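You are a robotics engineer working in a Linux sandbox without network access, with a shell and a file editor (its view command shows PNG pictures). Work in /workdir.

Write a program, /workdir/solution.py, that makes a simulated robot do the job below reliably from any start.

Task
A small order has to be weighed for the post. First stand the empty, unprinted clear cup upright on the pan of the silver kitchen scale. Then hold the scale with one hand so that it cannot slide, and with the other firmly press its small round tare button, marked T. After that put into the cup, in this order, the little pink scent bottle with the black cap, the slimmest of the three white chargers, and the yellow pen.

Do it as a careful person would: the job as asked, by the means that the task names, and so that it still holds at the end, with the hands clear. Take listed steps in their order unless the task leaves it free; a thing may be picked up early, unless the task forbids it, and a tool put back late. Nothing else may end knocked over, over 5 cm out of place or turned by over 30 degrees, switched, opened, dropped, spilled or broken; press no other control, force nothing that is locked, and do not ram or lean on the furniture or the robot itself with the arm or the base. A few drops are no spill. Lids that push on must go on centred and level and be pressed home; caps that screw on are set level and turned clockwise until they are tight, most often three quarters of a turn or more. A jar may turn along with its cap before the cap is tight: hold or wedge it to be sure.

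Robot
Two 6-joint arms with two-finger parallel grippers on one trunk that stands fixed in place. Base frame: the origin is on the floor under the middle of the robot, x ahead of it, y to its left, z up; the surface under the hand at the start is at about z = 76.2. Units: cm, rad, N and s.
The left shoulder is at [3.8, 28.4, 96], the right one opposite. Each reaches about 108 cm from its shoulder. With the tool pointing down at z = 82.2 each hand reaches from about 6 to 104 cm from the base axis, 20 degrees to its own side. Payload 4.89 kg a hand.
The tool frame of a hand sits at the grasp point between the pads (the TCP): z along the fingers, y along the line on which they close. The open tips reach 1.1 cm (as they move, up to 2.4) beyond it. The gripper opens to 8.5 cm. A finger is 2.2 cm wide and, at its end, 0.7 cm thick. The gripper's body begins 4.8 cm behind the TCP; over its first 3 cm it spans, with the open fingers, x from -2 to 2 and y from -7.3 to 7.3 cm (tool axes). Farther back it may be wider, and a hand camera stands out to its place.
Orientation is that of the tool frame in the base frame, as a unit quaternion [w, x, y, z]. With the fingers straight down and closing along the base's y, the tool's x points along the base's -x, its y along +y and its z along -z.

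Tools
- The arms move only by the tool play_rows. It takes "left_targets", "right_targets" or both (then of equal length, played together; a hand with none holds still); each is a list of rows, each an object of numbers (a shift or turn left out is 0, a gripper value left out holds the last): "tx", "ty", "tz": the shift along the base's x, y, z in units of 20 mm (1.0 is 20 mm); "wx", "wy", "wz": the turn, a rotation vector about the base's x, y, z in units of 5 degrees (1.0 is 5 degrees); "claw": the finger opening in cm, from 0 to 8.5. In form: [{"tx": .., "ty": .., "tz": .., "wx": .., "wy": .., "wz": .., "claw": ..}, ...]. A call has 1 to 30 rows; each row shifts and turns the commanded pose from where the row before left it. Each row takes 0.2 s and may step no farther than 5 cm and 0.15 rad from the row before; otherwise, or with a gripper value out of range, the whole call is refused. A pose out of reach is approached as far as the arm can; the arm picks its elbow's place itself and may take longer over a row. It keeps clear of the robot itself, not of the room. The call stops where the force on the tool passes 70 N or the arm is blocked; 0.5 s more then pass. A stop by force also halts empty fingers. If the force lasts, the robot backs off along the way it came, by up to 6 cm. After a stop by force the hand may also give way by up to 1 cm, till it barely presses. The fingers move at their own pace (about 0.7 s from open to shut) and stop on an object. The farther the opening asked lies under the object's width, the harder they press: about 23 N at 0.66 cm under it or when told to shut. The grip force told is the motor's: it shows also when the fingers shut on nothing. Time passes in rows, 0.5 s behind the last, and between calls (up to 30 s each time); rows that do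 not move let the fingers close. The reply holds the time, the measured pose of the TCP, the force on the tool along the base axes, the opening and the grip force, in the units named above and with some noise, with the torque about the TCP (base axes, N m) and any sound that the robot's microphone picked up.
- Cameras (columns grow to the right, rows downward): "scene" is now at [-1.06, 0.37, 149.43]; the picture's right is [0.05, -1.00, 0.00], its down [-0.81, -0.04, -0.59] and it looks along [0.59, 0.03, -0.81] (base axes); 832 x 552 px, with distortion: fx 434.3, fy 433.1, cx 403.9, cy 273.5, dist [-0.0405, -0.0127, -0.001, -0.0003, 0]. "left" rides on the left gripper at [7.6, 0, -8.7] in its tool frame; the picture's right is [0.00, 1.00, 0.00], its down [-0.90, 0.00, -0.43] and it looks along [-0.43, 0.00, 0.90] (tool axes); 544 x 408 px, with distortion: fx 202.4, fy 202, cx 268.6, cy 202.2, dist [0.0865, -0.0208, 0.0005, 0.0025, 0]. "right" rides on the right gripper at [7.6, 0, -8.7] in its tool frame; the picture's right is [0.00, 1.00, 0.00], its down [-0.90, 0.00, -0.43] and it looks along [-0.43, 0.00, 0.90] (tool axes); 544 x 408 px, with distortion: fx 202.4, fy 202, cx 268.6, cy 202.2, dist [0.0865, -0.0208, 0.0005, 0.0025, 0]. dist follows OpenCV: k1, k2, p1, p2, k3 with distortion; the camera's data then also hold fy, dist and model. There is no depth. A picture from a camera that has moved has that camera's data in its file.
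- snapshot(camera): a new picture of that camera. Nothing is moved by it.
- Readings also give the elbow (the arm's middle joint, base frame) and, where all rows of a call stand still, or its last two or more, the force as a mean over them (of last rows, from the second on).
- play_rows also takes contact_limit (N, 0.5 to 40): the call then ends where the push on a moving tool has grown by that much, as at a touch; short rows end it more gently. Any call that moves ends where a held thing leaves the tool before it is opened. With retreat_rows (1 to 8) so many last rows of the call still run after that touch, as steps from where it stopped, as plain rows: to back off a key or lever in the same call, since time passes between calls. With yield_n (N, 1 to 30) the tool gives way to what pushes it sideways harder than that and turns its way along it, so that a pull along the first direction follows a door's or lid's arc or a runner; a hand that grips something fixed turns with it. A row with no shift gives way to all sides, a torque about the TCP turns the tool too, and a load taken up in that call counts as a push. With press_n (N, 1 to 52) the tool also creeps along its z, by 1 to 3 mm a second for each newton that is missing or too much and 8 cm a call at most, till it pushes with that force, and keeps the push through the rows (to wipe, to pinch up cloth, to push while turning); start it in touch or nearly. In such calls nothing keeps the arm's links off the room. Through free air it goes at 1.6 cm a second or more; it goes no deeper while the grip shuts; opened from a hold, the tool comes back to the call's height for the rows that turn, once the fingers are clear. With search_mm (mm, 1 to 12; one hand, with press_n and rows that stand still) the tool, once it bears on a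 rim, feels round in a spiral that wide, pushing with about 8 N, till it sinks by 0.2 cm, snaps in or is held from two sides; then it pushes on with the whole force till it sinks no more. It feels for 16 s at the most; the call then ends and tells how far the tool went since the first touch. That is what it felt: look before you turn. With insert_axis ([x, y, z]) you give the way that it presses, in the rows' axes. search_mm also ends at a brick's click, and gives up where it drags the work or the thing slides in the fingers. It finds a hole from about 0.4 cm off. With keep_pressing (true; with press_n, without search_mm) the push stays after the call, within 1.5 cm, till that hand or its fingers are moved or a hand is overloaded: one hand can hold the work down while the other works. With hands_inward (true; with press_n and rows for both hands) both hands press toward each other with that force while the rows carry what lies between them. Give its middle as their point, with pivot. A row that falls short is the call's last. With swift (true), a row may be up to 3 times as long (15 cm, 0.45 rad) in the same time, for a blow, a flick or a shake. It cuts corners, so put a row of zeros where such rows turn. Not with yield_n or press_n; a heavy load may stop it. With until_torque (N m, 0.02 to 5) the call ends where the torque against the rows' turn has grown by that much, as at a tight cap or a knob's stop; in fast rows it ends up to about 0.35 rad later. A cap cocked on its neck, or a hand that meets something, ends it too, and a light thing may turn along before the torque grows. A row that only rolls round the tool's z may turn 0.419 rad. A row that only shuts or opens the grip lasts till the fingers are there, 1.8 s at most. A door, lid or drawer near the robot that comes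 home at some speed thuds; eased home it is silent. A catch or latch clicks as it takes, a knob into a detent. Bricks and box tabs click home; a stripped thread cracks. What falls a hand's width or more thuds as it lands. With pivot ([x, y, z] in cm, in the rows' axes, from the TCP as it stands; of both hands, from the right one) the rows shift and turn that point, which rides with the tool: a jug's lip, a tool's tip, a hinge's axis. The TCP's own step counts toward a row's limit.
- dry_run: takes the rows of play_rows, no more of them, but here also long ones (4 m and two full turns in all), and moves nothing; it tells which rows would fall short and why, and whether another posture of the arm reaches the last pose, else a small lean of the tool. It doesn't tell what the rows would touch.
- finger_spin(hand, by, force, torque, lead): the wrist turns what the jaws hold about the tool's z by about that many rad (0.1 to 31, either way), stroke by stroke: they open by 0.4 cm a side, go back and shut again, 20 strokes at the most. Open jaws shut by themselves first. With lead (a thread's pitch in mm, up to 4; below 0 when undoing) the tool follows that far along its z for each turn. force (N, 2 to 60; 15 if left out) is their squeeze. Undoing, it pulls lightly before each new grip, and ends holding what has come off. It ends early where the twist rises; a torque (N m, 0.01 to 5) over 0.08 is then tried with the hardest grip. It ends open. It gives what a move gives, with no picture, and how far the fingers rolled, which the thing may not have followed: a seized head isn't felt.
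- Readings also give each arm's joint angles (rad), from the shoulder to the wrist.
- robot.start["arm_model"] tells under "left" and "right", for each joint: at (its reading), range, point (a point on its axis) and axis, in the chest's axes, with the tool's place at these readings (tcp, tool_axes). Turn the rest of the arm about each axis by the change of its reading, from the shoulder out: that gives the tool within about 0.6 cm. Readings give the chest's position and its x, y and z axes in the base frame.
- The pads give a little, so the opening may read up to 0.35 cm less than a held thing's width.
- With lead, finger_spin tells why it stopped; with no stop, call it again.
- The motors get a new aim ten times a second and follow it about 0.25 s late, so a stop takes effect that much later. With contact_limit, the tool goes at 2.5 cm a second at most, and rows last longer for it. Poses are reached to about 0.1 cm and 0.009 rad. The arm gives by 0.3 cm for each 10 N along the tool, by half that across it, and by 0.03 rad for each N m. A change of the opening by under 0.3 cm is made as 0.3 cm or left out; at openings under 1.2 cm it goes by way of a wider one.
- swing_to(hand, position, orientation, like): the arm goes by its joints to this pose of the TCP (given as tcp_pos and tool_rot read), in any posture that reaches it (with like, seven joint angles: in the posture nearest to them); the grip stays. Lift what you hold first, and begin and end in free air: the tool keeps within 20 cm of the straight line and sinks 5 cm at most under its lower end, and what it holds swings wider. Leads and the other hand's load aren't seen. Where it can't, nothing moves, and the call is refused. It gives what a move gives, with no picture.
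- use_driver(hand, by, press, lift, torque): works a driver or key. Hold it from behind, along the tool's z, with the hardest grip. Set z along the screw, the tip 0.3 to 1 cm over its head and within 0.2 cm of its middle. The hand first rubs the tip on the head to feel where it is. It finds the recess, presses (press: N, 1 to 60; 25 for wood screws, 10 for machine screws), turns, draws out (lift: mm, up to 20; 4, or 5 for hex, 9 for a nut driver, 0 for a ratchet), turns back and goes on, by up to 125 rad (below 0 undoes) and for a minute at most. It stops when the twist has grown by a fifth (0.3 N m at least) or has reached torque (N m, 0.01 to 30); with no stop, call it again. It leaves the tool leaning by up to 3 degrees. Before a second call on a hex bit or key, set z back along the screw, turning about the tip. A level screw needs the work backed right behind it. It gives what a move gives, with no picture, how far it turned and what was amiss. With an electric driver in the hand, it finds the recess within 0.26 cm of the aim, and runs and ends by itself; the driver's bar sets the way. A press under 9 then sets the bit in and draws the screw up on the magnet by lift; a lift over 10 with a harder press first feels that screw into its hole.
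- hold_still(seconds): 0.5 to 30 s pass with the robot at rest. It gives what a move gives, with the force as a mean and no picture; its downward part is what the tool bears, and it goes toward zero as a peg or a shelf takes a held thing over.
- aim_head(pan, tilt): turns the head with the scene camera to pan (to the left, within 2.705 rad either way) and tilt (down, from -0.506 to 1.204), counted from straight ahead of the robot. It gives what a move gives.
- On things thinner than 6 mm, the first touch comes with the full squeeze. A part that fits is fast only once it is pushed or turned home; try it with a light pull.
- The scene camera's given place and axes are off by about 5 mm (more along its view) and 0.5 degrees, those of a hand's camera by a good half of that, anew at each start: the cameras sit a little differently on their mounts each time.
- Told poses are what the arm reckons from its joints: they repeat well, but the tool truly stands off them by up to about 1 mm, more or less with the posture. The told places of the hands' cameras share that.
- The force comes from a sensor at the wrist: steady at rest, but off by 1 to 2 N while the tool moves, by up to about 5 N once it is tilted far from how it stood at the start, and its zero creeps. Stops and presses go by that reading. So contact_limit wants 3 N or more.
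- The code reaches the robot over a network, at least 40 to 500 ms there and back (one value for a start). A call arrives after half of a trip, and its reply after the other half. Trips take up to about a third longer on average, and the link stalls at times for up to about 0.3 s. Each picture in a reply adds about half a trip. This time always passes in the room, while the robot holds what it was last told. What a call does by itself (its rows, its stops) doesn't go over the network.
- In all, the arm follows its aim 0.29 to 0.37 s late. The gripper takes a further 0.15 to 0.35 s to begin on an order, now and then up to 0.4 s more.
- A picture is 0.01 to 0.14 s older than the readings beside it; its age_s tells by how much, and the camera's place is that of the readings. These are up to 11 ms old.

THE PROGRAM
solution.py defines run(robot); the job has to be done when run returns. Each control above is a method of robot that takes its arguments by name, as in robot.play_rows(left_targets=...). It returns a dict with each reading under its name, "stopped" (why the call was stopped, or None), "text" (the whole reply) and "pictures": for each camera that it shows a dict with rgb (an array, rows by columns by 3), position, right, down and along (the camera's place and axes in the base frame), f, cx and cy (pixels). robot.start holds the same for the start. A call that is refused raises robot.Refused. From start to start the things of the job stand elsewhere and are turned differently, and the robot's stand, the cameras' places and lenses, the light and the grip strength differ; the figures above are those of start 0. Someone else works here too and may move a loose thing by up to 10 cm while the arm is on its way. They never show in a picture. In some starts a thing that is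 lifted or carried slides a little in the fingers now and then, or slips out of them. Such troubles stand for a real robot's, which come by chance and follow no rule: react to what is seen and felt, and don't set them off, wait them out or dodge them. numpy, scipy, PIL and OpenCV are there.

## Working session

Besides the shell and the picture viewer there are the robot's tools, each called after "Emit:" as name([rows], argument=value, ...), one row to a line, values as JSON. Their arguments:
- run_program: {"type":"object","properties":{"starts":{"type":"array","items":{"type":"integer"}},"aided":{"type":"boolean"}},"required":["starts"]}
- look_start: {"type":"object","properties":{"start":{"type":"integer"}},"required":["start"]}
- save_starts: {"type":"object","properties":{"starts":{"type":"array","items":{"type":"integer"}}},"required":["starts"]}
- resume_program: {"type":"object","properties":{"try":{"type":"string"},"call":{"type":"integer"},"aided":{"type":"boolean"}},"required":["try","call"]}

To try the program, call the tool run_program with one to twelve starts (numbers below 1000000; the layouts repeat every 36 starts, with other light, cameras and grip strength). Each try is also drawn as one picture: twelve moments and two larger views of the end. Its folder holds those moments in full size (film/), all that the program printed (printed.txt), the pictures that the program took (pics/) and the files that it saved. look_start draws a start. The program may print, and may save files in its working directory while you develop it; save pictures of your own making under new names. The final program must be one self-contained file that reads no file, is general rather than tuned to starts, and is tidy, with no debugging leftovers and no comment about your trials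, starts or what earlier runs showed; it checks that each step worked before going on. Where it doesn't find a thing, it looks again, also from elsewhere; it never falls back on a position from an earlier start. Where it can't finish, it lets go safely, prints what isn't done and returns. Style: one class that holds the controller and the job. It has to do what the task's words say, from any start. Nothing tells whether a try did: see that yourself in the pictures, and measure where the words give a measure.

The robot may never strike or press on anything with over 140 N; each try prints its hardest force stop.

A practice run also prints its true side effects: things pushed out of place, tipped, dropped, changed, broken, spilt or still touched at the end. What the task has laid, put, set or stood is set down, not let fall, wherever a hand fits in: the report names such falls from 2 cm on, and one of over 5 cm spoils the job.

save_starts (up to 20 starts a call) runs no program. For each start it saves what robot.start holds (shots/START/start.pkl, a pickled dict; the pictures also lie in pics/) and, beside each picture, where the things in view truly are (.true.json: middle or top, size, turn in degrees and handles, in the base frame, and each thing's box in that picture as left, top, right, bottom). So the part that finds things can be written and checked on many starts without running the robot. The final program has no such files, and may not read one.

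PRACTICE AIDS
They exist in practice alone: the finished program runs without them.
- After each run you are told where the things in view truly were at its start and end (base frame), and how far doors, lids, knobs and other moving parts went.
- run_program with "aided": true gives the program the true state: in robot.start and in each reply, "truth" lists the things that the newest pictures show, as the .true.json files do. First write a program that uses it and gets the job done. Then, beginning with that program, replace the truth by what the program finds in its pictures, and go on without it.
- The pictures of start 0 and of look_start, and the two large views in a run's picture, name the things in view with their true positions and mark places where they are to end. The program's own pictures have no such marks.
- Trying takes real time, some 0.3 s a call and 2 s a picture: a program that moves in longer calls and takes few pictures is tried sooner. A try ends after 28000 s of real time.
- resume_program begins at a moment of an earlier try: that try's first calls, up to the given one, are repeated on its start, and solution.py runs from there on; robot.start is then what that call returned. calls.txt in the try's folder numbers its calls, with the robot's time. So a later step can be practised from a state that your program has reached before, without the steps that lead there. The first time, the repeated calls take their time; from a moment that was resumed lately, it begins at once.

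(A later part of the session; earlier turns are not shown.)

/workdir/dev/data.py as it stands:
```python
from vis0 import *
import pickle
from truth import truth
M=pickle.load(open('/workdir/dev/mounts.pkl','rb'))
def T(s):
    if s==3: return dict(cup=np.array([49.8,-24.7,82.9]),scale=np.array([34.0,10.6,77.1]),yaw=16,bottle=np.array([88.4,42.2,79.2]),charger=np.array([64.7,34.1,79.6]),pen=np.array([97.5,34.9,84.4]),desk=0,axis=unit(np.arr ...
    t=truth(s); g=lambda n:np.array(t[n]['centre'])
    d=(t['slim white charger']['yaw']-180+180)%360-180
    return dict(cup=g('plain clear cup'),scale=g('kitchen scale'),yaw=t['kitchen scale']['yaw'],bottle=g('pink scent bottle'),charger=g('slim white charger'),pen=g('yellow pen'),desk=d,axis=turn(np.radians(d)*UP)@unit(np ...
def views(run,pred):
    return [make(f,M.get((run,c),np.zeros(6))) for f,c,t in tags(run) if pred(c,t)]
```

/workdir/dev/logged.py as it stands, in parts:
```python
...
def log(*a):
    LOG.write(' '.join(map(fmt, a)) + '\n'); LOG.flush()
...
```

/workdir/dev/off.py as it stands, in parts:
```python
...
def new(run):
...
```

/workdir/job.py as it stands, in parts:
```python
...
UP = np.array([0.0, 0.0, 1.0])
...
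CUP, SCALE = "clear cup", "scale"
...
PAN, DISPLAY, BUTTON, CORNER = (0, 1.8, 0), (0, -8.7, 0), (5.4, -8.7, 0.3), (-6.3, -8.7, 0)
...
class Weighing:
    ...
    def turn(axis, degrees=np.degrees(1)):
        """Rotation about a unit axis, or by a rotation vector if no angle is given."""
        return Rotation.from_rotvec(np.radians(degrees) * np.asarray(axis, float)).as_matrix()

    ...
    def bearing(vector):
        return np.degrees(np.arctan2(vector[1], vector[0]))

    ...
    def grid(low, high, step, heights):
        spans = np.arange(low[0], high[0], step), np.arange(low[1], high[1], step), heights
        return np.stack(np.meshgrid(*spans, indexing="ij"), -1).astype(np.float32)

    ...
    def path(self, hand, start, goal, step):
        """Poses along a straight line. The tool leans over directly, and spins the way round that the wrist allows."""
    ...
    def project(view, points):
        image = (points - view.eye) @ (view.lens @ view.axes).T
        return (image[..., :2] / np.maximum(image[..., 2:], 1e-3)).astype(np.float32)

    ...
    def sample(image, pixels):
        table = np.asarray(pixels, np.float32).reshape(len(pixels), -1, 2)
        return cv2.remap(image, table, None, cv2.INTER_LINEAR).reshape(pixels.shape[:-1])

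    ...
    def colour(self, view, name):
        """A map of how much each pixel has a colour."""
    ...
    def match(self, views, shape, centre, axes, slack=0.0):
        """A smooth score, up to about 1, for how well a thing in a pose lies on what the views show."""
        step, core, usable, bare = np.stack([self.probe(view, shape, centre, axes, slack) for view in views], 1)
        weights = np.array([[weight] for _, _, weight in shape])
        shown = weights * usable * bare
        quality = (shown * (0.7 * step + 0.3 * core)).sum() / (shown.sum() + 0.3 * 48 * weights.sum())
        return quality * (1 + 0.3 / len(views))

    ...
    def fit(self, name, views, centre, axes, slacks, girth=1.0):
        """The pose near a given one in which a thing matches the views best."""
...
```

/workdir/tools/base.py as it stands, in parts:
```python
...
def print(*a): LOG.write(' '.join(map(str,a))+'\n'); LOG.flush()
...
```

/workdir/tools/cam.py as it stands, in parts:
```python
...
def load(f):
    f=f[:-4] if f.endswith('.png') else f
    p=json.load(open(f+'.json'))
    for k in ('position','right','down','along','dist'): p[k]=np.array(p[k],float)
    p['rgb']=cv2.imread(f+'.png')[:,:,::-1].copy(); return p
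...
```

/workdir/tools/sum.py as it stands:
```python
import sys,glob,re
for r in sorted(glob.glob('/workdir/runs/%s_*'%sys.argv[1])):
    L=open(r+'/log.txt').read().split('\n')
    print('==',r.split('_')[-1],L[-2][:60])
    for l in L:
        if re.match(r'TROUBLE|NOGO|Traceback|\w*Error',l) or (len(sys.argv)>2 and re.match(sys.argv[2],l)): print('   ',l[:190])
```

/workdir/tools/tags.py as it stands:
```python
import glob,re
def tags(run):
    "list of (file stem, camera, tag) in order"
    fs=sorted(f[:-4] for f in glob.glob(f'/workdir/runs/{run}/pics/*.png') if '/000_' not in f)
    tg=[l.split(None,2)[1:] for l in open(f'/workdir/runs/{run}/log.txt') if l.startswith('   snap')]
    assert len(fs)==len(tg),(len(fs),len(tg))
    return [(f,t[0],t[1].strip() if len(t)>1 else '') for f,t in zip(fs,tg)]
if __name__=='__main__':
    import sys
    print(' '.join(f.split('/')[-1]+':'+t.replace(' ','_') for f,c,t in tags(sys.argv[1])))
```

```bash
cd /workdir && python tools/sum.py 024 'FORCED|GRASP pink' | cut -c1-200; grep -v "snap\|^go" runs/024_start1127/log.txt | sed -n '/STEP tare/,/STEP put the yel/p' | cut -c1-200
```

```text
== start1124 END t 3536.9 cpu 1796.36
    FORCED clear cup [30.08 8.0 92.89]
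    TROUBLE RuntimeError('the clear cup was dropped for practice')
    GRASP pink scent bottle 0.67 [83.47 37.26 79.15] [-0.02 -0.04 1.0] -> [83.26 37.98 84.5] z [0.08 -0.54 -0.84] y [0.99 0.1 0.03] w 2.5 cost 0.54
    FORCED pink scent bottle [72.51 23.81 108.97]
    TROUBLE RuntimeError('the pink scent bottle was dropped for practice')
    GRASP pink scent bottle 0.44 [73.71 24.98 78.84] [0.23 -0.5 0.84] -> [74.89 22.68 83.74] z [-0.16 0.19 -0.97] y [-0.96 -0.25 0.11] w 2.5 cost 5.15
    TROUBLE RuntimeError('the pink scent bottle has moved')
    GRASP pink scent bottle 0.43 [73.66 25.03 79.03] [0.22 -0.48 0.85] -> [74.9 22.86 83.98] z [-0.22 0.15 -0.96] y [-0.97 -0.07 0.22] w 2.5 cost 3.63
    TROUBLE RuntimeError('the pink scent bottle has moved')
    GRASP pink scent bottle 0.44 [73.71 25.02 78.87] [0.23 -0.5 0.83] -> [74.9 22.73 83.77] z [-0.16 0.19 -0.97] y [-0.96 -0.26 0.11] w 2.5 cost 4.2
    TROUBLE RuntimeError('the pink scent bottle has moved')
    GRASP pink scent bottle 0.42 [73.65 25.08 79.07] [0.2 -0.47 0.86] -> [74.78 22.99 84.08] z [-0.21 0.14 -0.97] y [-0.98 -0.03 0.21] w 2.5 cost 2.14
    TROUBLE RuntimeError('the slim white charger has moved')
    TROUBLE RuntimeError('something is in the way at the slim white charger')
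    TROUBLE RuntimeError('something is in the way at the slim white charger')
    TROUBLE LookupError('the slim white charger is nowhere to be seen')
== start1125 END t 710.2 cpu 334.15
    FORCED clear cup [37.31 -22.54 93.36]
    TROUBLE RuntimeError('the clear cup was dropped for practice')
    TROUBLE LookupError('the clear cup is nowhere to be seen')
== start1126 END t 697.5 cpu 185.21
    FORCED clear cup [30.56 -18.66 92.66]
    TROUBLE RuntimeError('the clear cup was dropped for practice')
    GRASP pink scent bottle 0.72 [83.31 32.24 79.39] [-0.02 -0.03 1.0] -> [82.98 32.98 84.73] z [0.15 -0.53 -0.83] y [0.97 0.24 0.03] w 2.5 cost 0.5
    FORCED pink scent bottle [78.75 25.51 109.23]
    TROUBLE RuntimeError('the pink scent bottle was dropped for practice')
    GRASP pink scent bottle 0.78 [80.02 31.22 78.0] [0.99 0.04 -0.12] -> [81.61 32.22 79.44] z [-0.25 -0.59 -0.77] y [-0.1 0.81 -0.58] w 2.5 cost 23.35
    TROUBLE RuntimeError('the left hand did not get where it was sent')
    NOGO left [83.19 32.25 79.43] [-0.23 -0.58 -0.78]
    GRASP pink scent bottle 0.84 [80.23 31.25 77.62] [1.0 0.02 -0.09] -> [83.19 32.25 79.43] z [-0.23 -0.58 -0.78] y [0.07 -0.81 0.59] w 2.5 cost 31.48
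    TROUBLE RuntimeError('something is in the way at the pink scent bottle')
    NOGO left [83.09 32.25 79.43] [-0.23 -0.58 -0.78]
    GRASP pink scent bottle 0.83 [80.13 31.25 77.81] [1.0 0.02 -0.09] -> [83.09 32.25 79.43] z [-0.23 -0.58 -0.78] y [0.07 -0.81 0.59] w 2.5 cost 36.02
    TROUBLE RuntimeError('something is in the way at the pink scent bottle')
    NOGO left [83.19 32.24 79.43] [-0.23 -0.58 -0.78]
    NOGO left [81.8 32.21 79.43] [-0.23 -0.58 -0.78]
    GRASP pink scent bottle 0.84 [80.23 31.24 77.64] [1.0 0.02 -0.08] -> [77.81 31.2 79.27] z [0.39 0.01 -0.92] y [-0.02 1.0 0.0] w 2.5 cost 38.88
    TROUBLE RuntimeError('something is in the way at the pink scent bottle')
    NOGO left [84.61 32.26 79.43] [-0.21 -0.58 -0.78]
    NOGO left [83.21 32.24 79.43] [-0.21 -0.58 -0.78]
    GRASP pink scent bottle 0.83 [80.27 31.25 77.53] [1.0 0.02 -0.06] -> [84.61 32.26 79.43] z [-0.21 -0.58 -0.78] y [0.05 -0.81 0.59] w 2.5 cost 38.45
    TROUBLE RuntimeError('something is in the way at the pink scent bottle')
== start1127 END t 587.0 cpu 211.29
    FORCED clear cup [34.23 -5.35 92.81]
    TROUBLE RuntimeError('the clear cup was dropped for practice')
    GRASP pink scent bottle 0.66 [83.39 37.31 79.46] [-0.03 -0.03 1.0] -> [82.91 38.05 84.78] z [0.22 -0.52 -0.83] y [0.94 0.33 0.04] w 2.5 cost 0.49
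    FORCED pink scent bottle [58.35 8.54 108.24]
    TROUBLE RuntimeError('the pink scent bottle was dropped for practice')
== start1128 END t 723.7 cpu 309.33
    FORCED clear cup [41.09 -34.88 92.65]
    TROUBLE RuntimeError('the clear cup was dropped for practice')
    GRASP pink scent bottle 0.6 [83.5 37.28 79.26] [-0.06 -0.04 1.0] -> [83.11 37.98 84.6] z [0.09 -0.54 -0.84] y [1.0 0.06 0.07] w 2.5 cost 0.53
    FORCED pink scent bottle [80.32 26.6 108.91]
    TROUBLE RuntimeError('the pink scent bottle was dropped for practice')
    TROUBLE LookupError('the pink scent bottle is nowhere to be seen')
== start1129 END t 929.2 cpu 337.49
    FORCED clear cup [31.66 -35.28 92.91]
    TROUBLE RuntimeError('the clear cup was dropped for practice')
    GRASP pink scent bottle 0.66 [83.63 32.25 79.27] [-0.02 -0.02 1.0] -> [83.35 33.07 84.6] z [0.13 -0.55 -0.83] y [0.98 0.19 0.02] w 2.5 cost 0.5
    FORCED pink scent bottle [60.38 0.67 108.11]
    TROUBLE RuntimeError('the pink scent bottle was dropped for practice')
    GRASP pink scent bottle 0.65 [61.82 0.07 79.61] [-0.02 -0.0 1.0] -> [61.69 0.06 85.22] z [0.02 0.0 -1.0] y [-0.48 0.88 -0.01] w 2.5 cost 0.0
    FORCED slim white charger [43.3 6.35 96.4]
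    TROUBLE RuntimeError('the slim white charger was dropped for practice')
== start1130 END t 759.6 cpu 247.46
    FORCED clear cup [42.51 -28.32 92.78]
    TROUBLE RuntimeError('the clear cup was dropped for practice')
    TROUBLE RuntimeError('the cup has moved')
    GRASP pink scent bottle 0.72 [88.32 37.27 79.62] [-0.03 -0.02 1.0] -> [88.05 38.07 84.95] z [0.09 -0.55 -0.83] y [0.99 0.11 0.03] w 2.5 cost 0.68
    FORCED pink scent bottle [68.68 15.08 109.42]
    TROUBLE RuntimeError('the pink scent bottle was dropped for practice')
    GRASP pink scent bottle 0.65 [64.69 12.45 80.3] [-1.0 -0.02 -0.03] -> [59.9 11.77 81.46] z [0.49 0.37 -0.79] y [-0.03 0.91 0.41] w 2.5 cost 11.25
    TROUBLE RuntimeError('something is in the way at the pink scent bottle')
    GRASP pink scent bottle 0.64 [64.55 12.57 80.33] [-1.0 -0.0 -0.03] -> [67.07 12.0 81.71] z [-0.45 0.36 -0.82] y [-0.01 0.91 0.41] w 2.5 cost 13.76
    TROUBLE RuntimeError('something is in the way at the pink scent bottle')
    GRASP pink scent bottle 0.66 [64.63 12.73 80.33] [-1.0 -0.0 -0.03] -> [67.15 13.32 81.7] z [-0.45 -0.36 -0.82] y [0.01 0.91 -0.41] w 2.5 cost 14.02
    TROUBLE RuntimeError('something is in the way at the pink scent bottle')
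    GRASP pink scent bottle 0.66 [64.6 12.78 80.36] [-1.0 -0.0 -0.03] -> [60.28 13.7 81.52] z [0.2 -0.58 -0.79] y [0.02 0.81 -0.59] w 2.5 cost 15.67
    TROUBLE RuntimeError('something is in the way at the pink scent bottle')
    GRASP pink scent bottle 0.68 [64.6 12.8 80.38] [-1.0 0.0 -0.02] -> [61.22 11.97 81.46] z [0.48 0.52 -0.7] y [-0.01 0.81 0.59] w 2.5 cost 16.05
    TROUBLE RuntimeError('something is in the way at the pink scent bottle')
== start1131 END t 715.0 cpu 350.68
    FORCED clear cup [33.71 -8.36 92.88]
    TROUBLE RuntimeError('the clear cup was dropped for practice')
    TROUBLE LookupError('the clear cup is nowhere to be seen')
STEP tare the scale
DETECT scale 3 0.88 [33.92 1.49 78.0] [-0.19 0.98 0.0] | 0.54 [58.77 -13.14 78.0] [-1.0 -0.02 0.0] | 0.34 [62.48 22.04 78.0] [0.22 0.98 0.0]
DETECT clear cup 3 0.53 [32.14 1.03 91.44]  | 0.11 [39.79 -6.23 91.39]  | 0.11 [31.67 5.19 91.7] 
DISPLAY max 0.33 width 3.75 diff 
PLAN cost -13.36
DETECT scale 1 0.24 [41.91 -2.46 78.0] [0.63 0.78 0.0] | 0.22 [36.06 -2.04 78.0] [-0.39 0.92 0.0] | 0.19 [30.08 -6.26 78.0] [-0.64 0.77 0.0]
TRACK scale 0.08 0.62 [33.86 1.5 78.0]
PRESS right 14 [43.54 -3.1 80.69] [0.7 0.1 0.0] [-2.8 -1.4 14.4] None
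DETECT scale 1 0.79 [33.92 1.43 78.0] [-0.19 0.98 0.0] | 0.22 [29.99 4.46 78.0] [0.15 0.99 0.0]
TRACK scale 0.11 0.79 [33.92 1.43 78.0]
PRESS left 22 [41.45 8.48 80.62] [-2.6 -1.6 20.1] [-2.0 -1.0 13.5] None
DETECT scale 3 0.89 [33.93 1.49 78.0] [-0.19 0.98 0.0] | 0.54 [58.8 -13.08 78.0] [-1.0 -0.02 0.0] | 0.37 [62.17 21.52 78.0] [0.14 0.99 0.0]
DETECT clear cup 3 0.55 [32.14 1.0 91.43]  | 0.11 [39.8 -6.22 91.38]  | 0.11 [32.52 5.19 91.46] 
DISPLAY max 0.31 width 2.85 diff 
STEP put the pink scent bottle into the cup
      TRUTH plain clear cup [31.8 -1.9 84.7] -> [32.1 0.9 84.7] 35.0 0
DETECT pink scent bottle 12 0.70 [83.55 37.25 79.19] [-0.02 -0.03 1.0]
DETECT pink scent bottle 3 0.66 [83.39 37.31 79.46] [-0.03 -0.03 1.0]
PLAN cost 0.49
GRASP pink scent bottle 0.66 [83.39 37.31 79.46] [-0.03 -0.03 1.0] -> [82.91 38.05 84.78] z [0.22 -0.52 -0.83] y [0.94 0.33 0.04] w 2.5 cost 0.49
HOVER 0.75 [83.42 37.29 79.26]
grip left 0 2.57 26.8 [2.0, -1.0, 0.0]
RELEASE [1.0 -0.55 -0.78] z [0.43 -0.25 -0.87] spot [1.3 -0.75] fall 3.57
FORCED pink scent bottle [58.35 8.54 108.24]
TROUBLE RuntimeError('the pink scent bottle was dropped for practice')
STEP put the pink scent bottle into the cup
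DETECT scale 3 0.89 [33.9 1.48 78.0] [-0.19 0.98 0.0] | 0.54 [58.74 -13.15 78.0] [-1.0 -0.02 0.0] | 0.34 [62.46 21.99 78.0] [0.21 0.98 0.0]
DETECT clear cup 3 0.56 [32.14 1.01 91.44]  | 0.11 [40.14 -5.88 91.33]  | 0.10 [32.54 5.14 91.34] 
      TRUTH pink scent bottle [83.4 37.2 79.2] -> [54.1 7.8 77.5] -102.0 90
DISPLAY max 0.39 width 2.8 diff True
DETECT pink scent bottle 3 0.00 [36.43 -8.02 78.24] [0.87 0.35 0.34] | 0.00 [33.17 -9.02 77.42] [0.65 -0.26 -0.72] | 0.00 [32.58 -5.42 86.3] [-0.78 -0.42 -0.47]
STEP put the slim white charger into the cup
DETECT slim white charger 12 0.69 [60.53 29.16 79.72] [-1.0 -0.04 0.0] | 0.39 [92.98 66.16 82.64] [0.07 -0.99 -0.1]
DETECT slim white charger 3 0.81 [60.62 29.06 79.41] [-1.0 0.01 -0.0] | 0.16 [67.05 27.29 81.07] [0.87 0.49 0.01]
PLAN cost 4.52
GRASP slim white charger 0.81 [60.62 29.06 79.41] [-1.0 0.01 -0.0] -> [59.82 29.07 80.7] z [0.0 0.0 -1.0] y [-1.0 0.01 0.0] w 6.0 cost 4.52
HOVER 0.84 [60.47 29.07 79.61]
grip left 0 6.0 26.3 [0.4, -1.0, -0.3]
RELEASE [1.24 -0.8 2.04] z [-0.0 -0.0 -1.0] spot [1.3 -0.75] fall 12.82
TRACK clear cup 0.09 0.41 [32.08 0.94 91.44]
grip left 6.8 6.79 0.0 [0.6, -0.8, -0.7]
DETECT scale 3 0.88 [33.93 1.53 78.0] [-0.19 0.98 0.0] | 0.53 [58.78 -12.14 78.0] [-1.0 -0.01 0.0] | 0.38 [62.14 21.33 78.0] [0.05 1.0 0.0]
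DETECT clear cup 3 0.56 [31.13 2.0 91.42]  | 0.13 [39.78 -4.12 91.26]  | 0.10 [33.45 5.75 91.41] 
DISPLAY max 0.34 width 3.9 diff True
DETECT slim white charger 3 0.17 [41.44 10.43 77.47] [-0.01 -0.03 1.0] | 0.11 [22.18 -7.05 85.79] [0.12 -0.99 -0.01] | 0.10 [23.04 -2.76 72.37] [-0.23 0.97 0.04]
STEP put the yellow pen into the cup
```

```bash
cd /workdir && grep -v snap runs/024_start1124/log.txt | sed -n '/GRASP pink scent bottle 0.42/,/STEP put the slim/p' | cut -c1-170 | head -50; export OMP_NUM_THREADS=1; cat > dev/t33.py <<'E'
import sys; sys.path[:0]=['/workdir']
import pickle,glob,numpy as np,cv2
rows=[]
for r in ('024_start1127','024_start1126','024_start1130','022_start1118','022_start1119'):
    I=pickle.load(open(f'/workdir/runs/{r}/snaps.pkl','rb'))['inks'][:6]
    T=[cv2.resize(np.clip(i.T[::-1]/i.max()*255,0,255).astype(np.uint8),None,fx=1.8,fy=1.8) for i in I]
    T+= [T[0]*0]*(6-len(T)); rows.append(np.hstack(T))
cv2.imwrite('/workdir/view/a.png',np.vstack(rows))
E
python dev/t33.py
```

```text
GRASP pink scent bottle 0.42 [73.65 25.08 79.07] [0.2 -0.47 0.86] -> [74.78 22.99 84.08] z [-0.21 0.14 -0.97] y [-0.98 -0.03 0.21] w 2.5 cost 2.14
go l [77.15 17.36 105.0] [-0.21 0.14 -0.97] e0.13 F [0.6 -0.3 -1.1] w 4.41 t 1343.2 
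go l [77.15 17.36 94.41] [-0.21 0.14 -0.97] e0.06 F [0.8 -0.3 -0.8] w 4.41 t 1345.0 
go l [75.66 20.88 87.95] [-0.21 0.14 -0.97] e0.13 F [0.8 -0.2 -0.5] w 4.41 t 1348.9 
HOVER 0.38 [73.49 25.24 79.51]
go l [75.31 21.5 87.09] [-0.21 0.14 -0.97] e0.05 F [0.7 -0.6 -0.3] w 4.41 t 1351.2 
go l [74.62 23.14 84.08] [-0.21 0.14 -0.97] e0.24 F [0.6 -0.8 1.0] w 4.43 t 1353.9 touch
go l [74.66 23.09 84.41] [-0.21 0.14 -0.97] e0.10 F [0.9 0.5 0.5] w 4.41 t 1355.1 
grip left 0 2.92 38.1 [-1.9, 0.8, 5.4]
go l [75.42 21.13 88.04] [-0.19 0.14 -0.97] e0.48 F [0.0 0.2 -7.9] w 3.04 t 1363.1 
RELEASE [-0.91 0.49 -0.92] z [-0.3 0.17 -0.94] spot [-1.3 0.75] fall 3.37
go l [75.44 21.15 95.87] [-0.2 0.13 -0.97] e0.06 F [0.0 -0.7 -8.4] w 3.44 t 1368.0 
go l [67.56 2.64 103.32] [-0.21 0.14 -0.97] e0.16 F [0.5 0.5 -1.6] w 2.56 t 1370.5 
go l [29.68 8.12 103.32] [-0.29 0.17 -0.94] e0.09 F [1.0 0.0 -1.8] w 2.56 t 1376.0 
go l [34.88 5.12 103.32] [-0.3 0.17 -0.94] e0.07 F [0.2 -0.1 -1.3] w 2.56 t 1377.8 
TRACK clear cup 0.08 0.25 [30.57 7.55 91.67]
go l [29.65 8.04 103.32] [-0.29 0.17 -0.94] e0.03 F [1.4 -0.3 -1.5] w 2.56 t 1380.1 
go l [29.65 8.04 90.75] [-0.3 0.17 -0.94] e0.05 F [0.9 -0.6 -0.7] w 2.56 t 1386.1 
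grip left 3.72 3.76 0.1 [0.7, -0.1, -0.5]
go l [29.65 7.99 96.76] [-0.29 0.17 -0.94] e0.04 F [0.9 -0.1 -1.6] w 3.76 t 1389.8 
go l [29.65 8.01 105.0] [-0.29 0.17 -0.94] e0.02 F [0.5 -0.3 -1.8] w 3.76 t 1391.7 
go l [34.49 -0.09 105.0] [0.04 -0.05 -1.0] e0.05 F [0.8 0.5 0.2] w 8.53 t 1393.8 
go l [39.1 3.75 105.0] [0.05 -0.06 -1.0] e0.07 F [-0.4 0.5 0.2] w 8.53 t 1395.6 
go l [33.6 5.67 105.0] [0.05 -0.06 -1.0] e0.06 F [0.1 -0.2 0.3] w 8.53 t 1397.5 
DETECT scale 3 0.76 [31.99 6.57 78.0] [0.54 0.84 0.0] | 0.57 [58.78 -12.21 78.0] [1.0 0.01 -0.0] | 0.45 [27.25 9.58 78.0] [0.54 0.84 0.0]
DETECT clear cup 3 0.40 [30.22 7.74 91.53]  | 0.09 [31.02 13.95 89.48]  | 0.09 [34.14 7.59 89.43] 
DISPLAY max 0.42 width 3.85 diff True
DETECT pink scent bottle 3 0.00 [33.89 16.92 78.69] [-0.75 0.58 -0.31] | 0.00 [36.32 14.33 84.72] [0.83 -0.53 -0.17] | 0.00 [31.62 17.17 84.94] [-0.71 0.34 0.62]
STEP put the slim white charger into the cup
```

View /workdir/view/a.png

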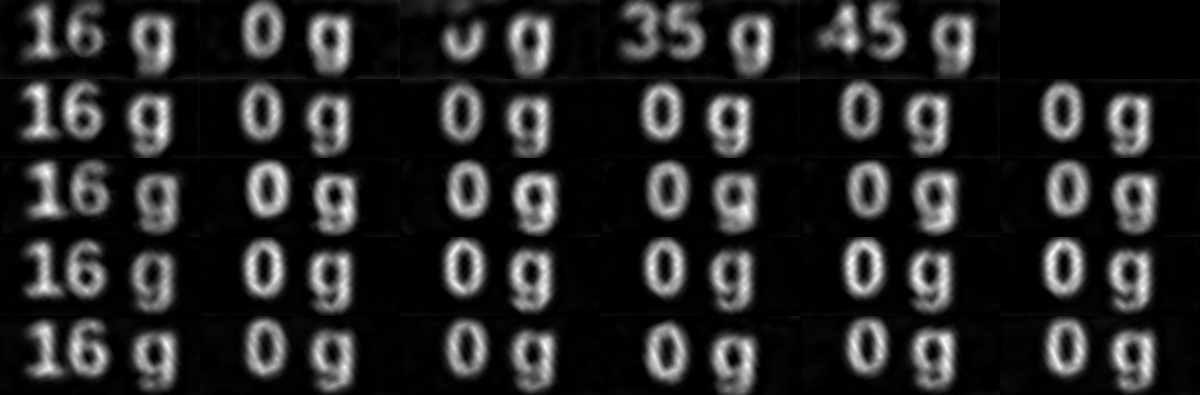

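```bash
cd /workdir && export OMP_NUM_THREADS=1 OPENBLAS_NUM_THREADS=1; cat > dev/t34.py <<'E'
"collect display patches of all inspect views"
from off import *
out=[]
for run in sys.argv[2:]:
    J=new(run); L=open(f'runs/{run}/log.txt').read().split('\n'); snaps=[]; step=''; last=None; k=0
    for l in L:
        m=re.match(r'   snap (\w+) (\S+) (\d+)',l)
        if m: snaps.append((int(m[3]),m[2]))
        m=re.match(r'DETECT scale 3 ([\d.]+) \[(.*?)\] \[(.*?)\]',l)
        if m: c=np.array(m[2].split(),float); x=np.array(m[3].split(),float); last=Record(centre=c,axes=J.turn(UP,J.bearing(x)))
        if l.startswith('DISPLAY'):
            I=[]
            for n,t in snaps[::-1]:
                I.append(n)
                if 'read_display' not in t and len(I)%3==0: break
            J.known[SCALE]=last; P=[]
            for n in I[::-1]:
                v=J.v(n); patch = J.grid((-2.75, -1.0), (2.76, 1.16), 0.05, [0])[:, :, 0] + DISPLAY
                s=J.fit(SCALE,[v],last.centre,last.axes,(0.25,0)); u=J.project(v, s.centre + patch @ s.axes.T)
                P.append((J.sample(J.colour(v,'light'),u),J.sample(v.rgb.max(2).astype(np.float32),u)))
            out.append((run,k,P)); k+=1
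            if k>6: break
pickle.dump(out,open(sys.argv[1],'wb'))
E
R=($(cd runs; ls -d 020_* 021_* 022_* 024_* | while read r; do [ -f $r/snaps.pkl ] && echo $r; done)); n=${#R[@]}; h=$((n/2)); (python dev/t34.py dev/d1.pkl ${R[@]:0:$h} & python dev/t34.py dev/d2.pkl ${R[@]:$h}; wait)
cat > dev/t35.py <<'E'
import pickle,numpy as np,cv2,sys
D=pickle.load(open('dev/d1.pkl','rb'))+pickle.load(open('dev/d2.pkl','rb'))
disc=cv2.getStructuringElement(cv2.MORPH_ELLIPSE,(23,23))
rows=[]
for run,k,P in D:
    I=[cv2.morphologyEx(l,cv2.MORPH_BLACKHAT,disc) for l,_ in P]
    if max(i.max() for i in I[:3])<0.42:
        T=[np.clip(raw.T[::-1],0,255) for _,raw in P[:3]]+[np.clip(i.T[::-1]*500,0,255) for i in I[:3]]
        r=np.hstack(T).astype(np.uint8); r=np.ascontiguousarray(r); cv2.putText(r,run[-4:]+'.%d/%d'%(k,len(P)),(335,10),0,.35,255); rows.append(r)
print(len(D),len(rows)); rows=rows[:44]; rows+=[rows[0]*0]*(len(rows)%2); h=len(rows)//2
cv2.imwrite('view/a.png',np.hstack([np.vstack(rows[:h]),np.vstack(rows[h:])]))
E
python dev/t35.py
```

```text
188 86
```

View /workdir/view/a.png

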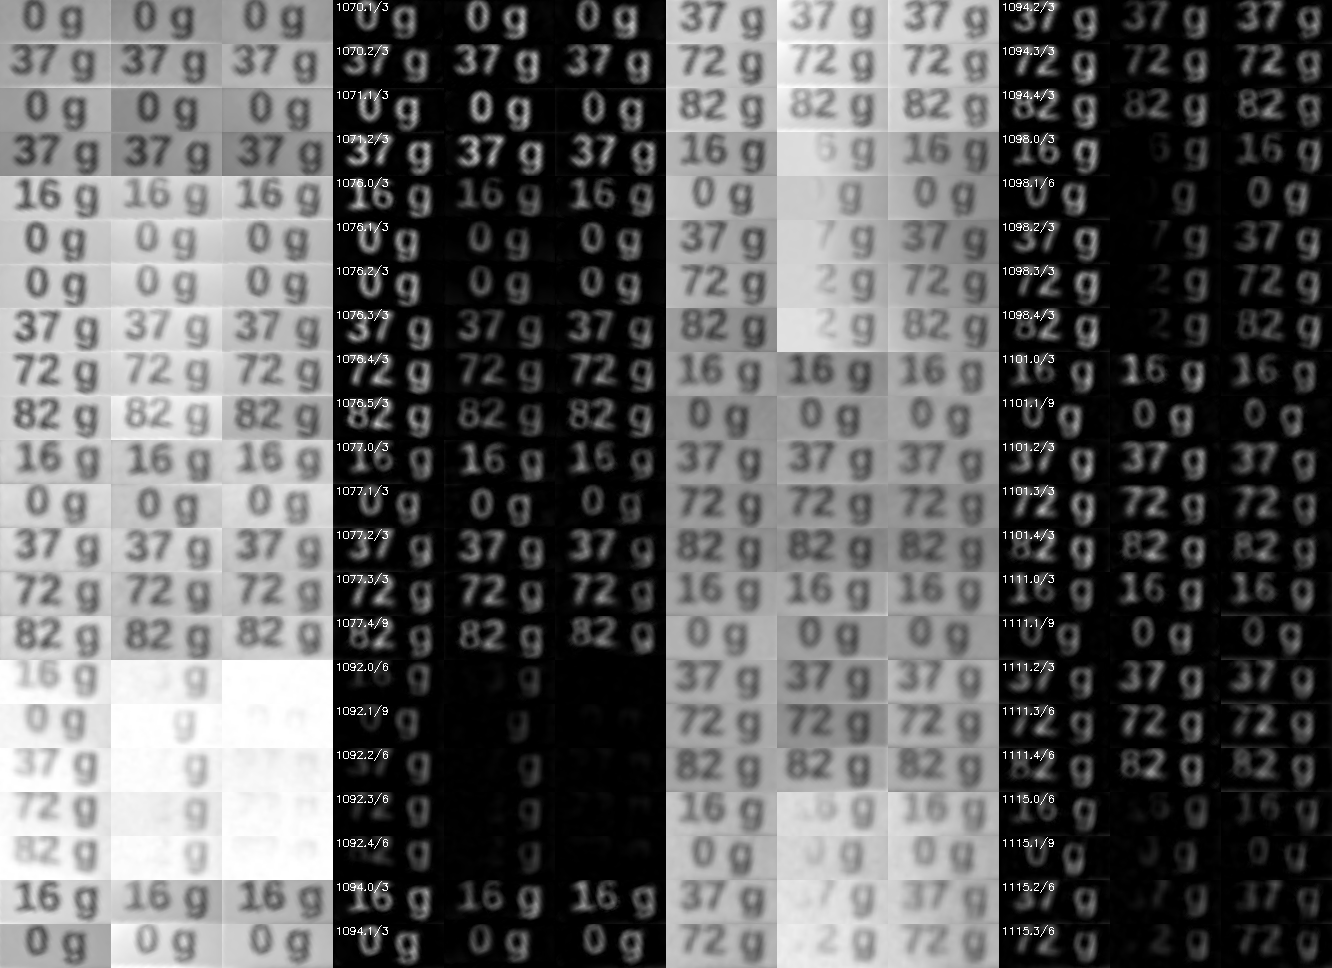

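```bash
cd /workdir && wc -l job.py && ls
```

```text
1324 job.py
dev
job.py
pics
runs
shots
solution.py
start0
tools
view
```

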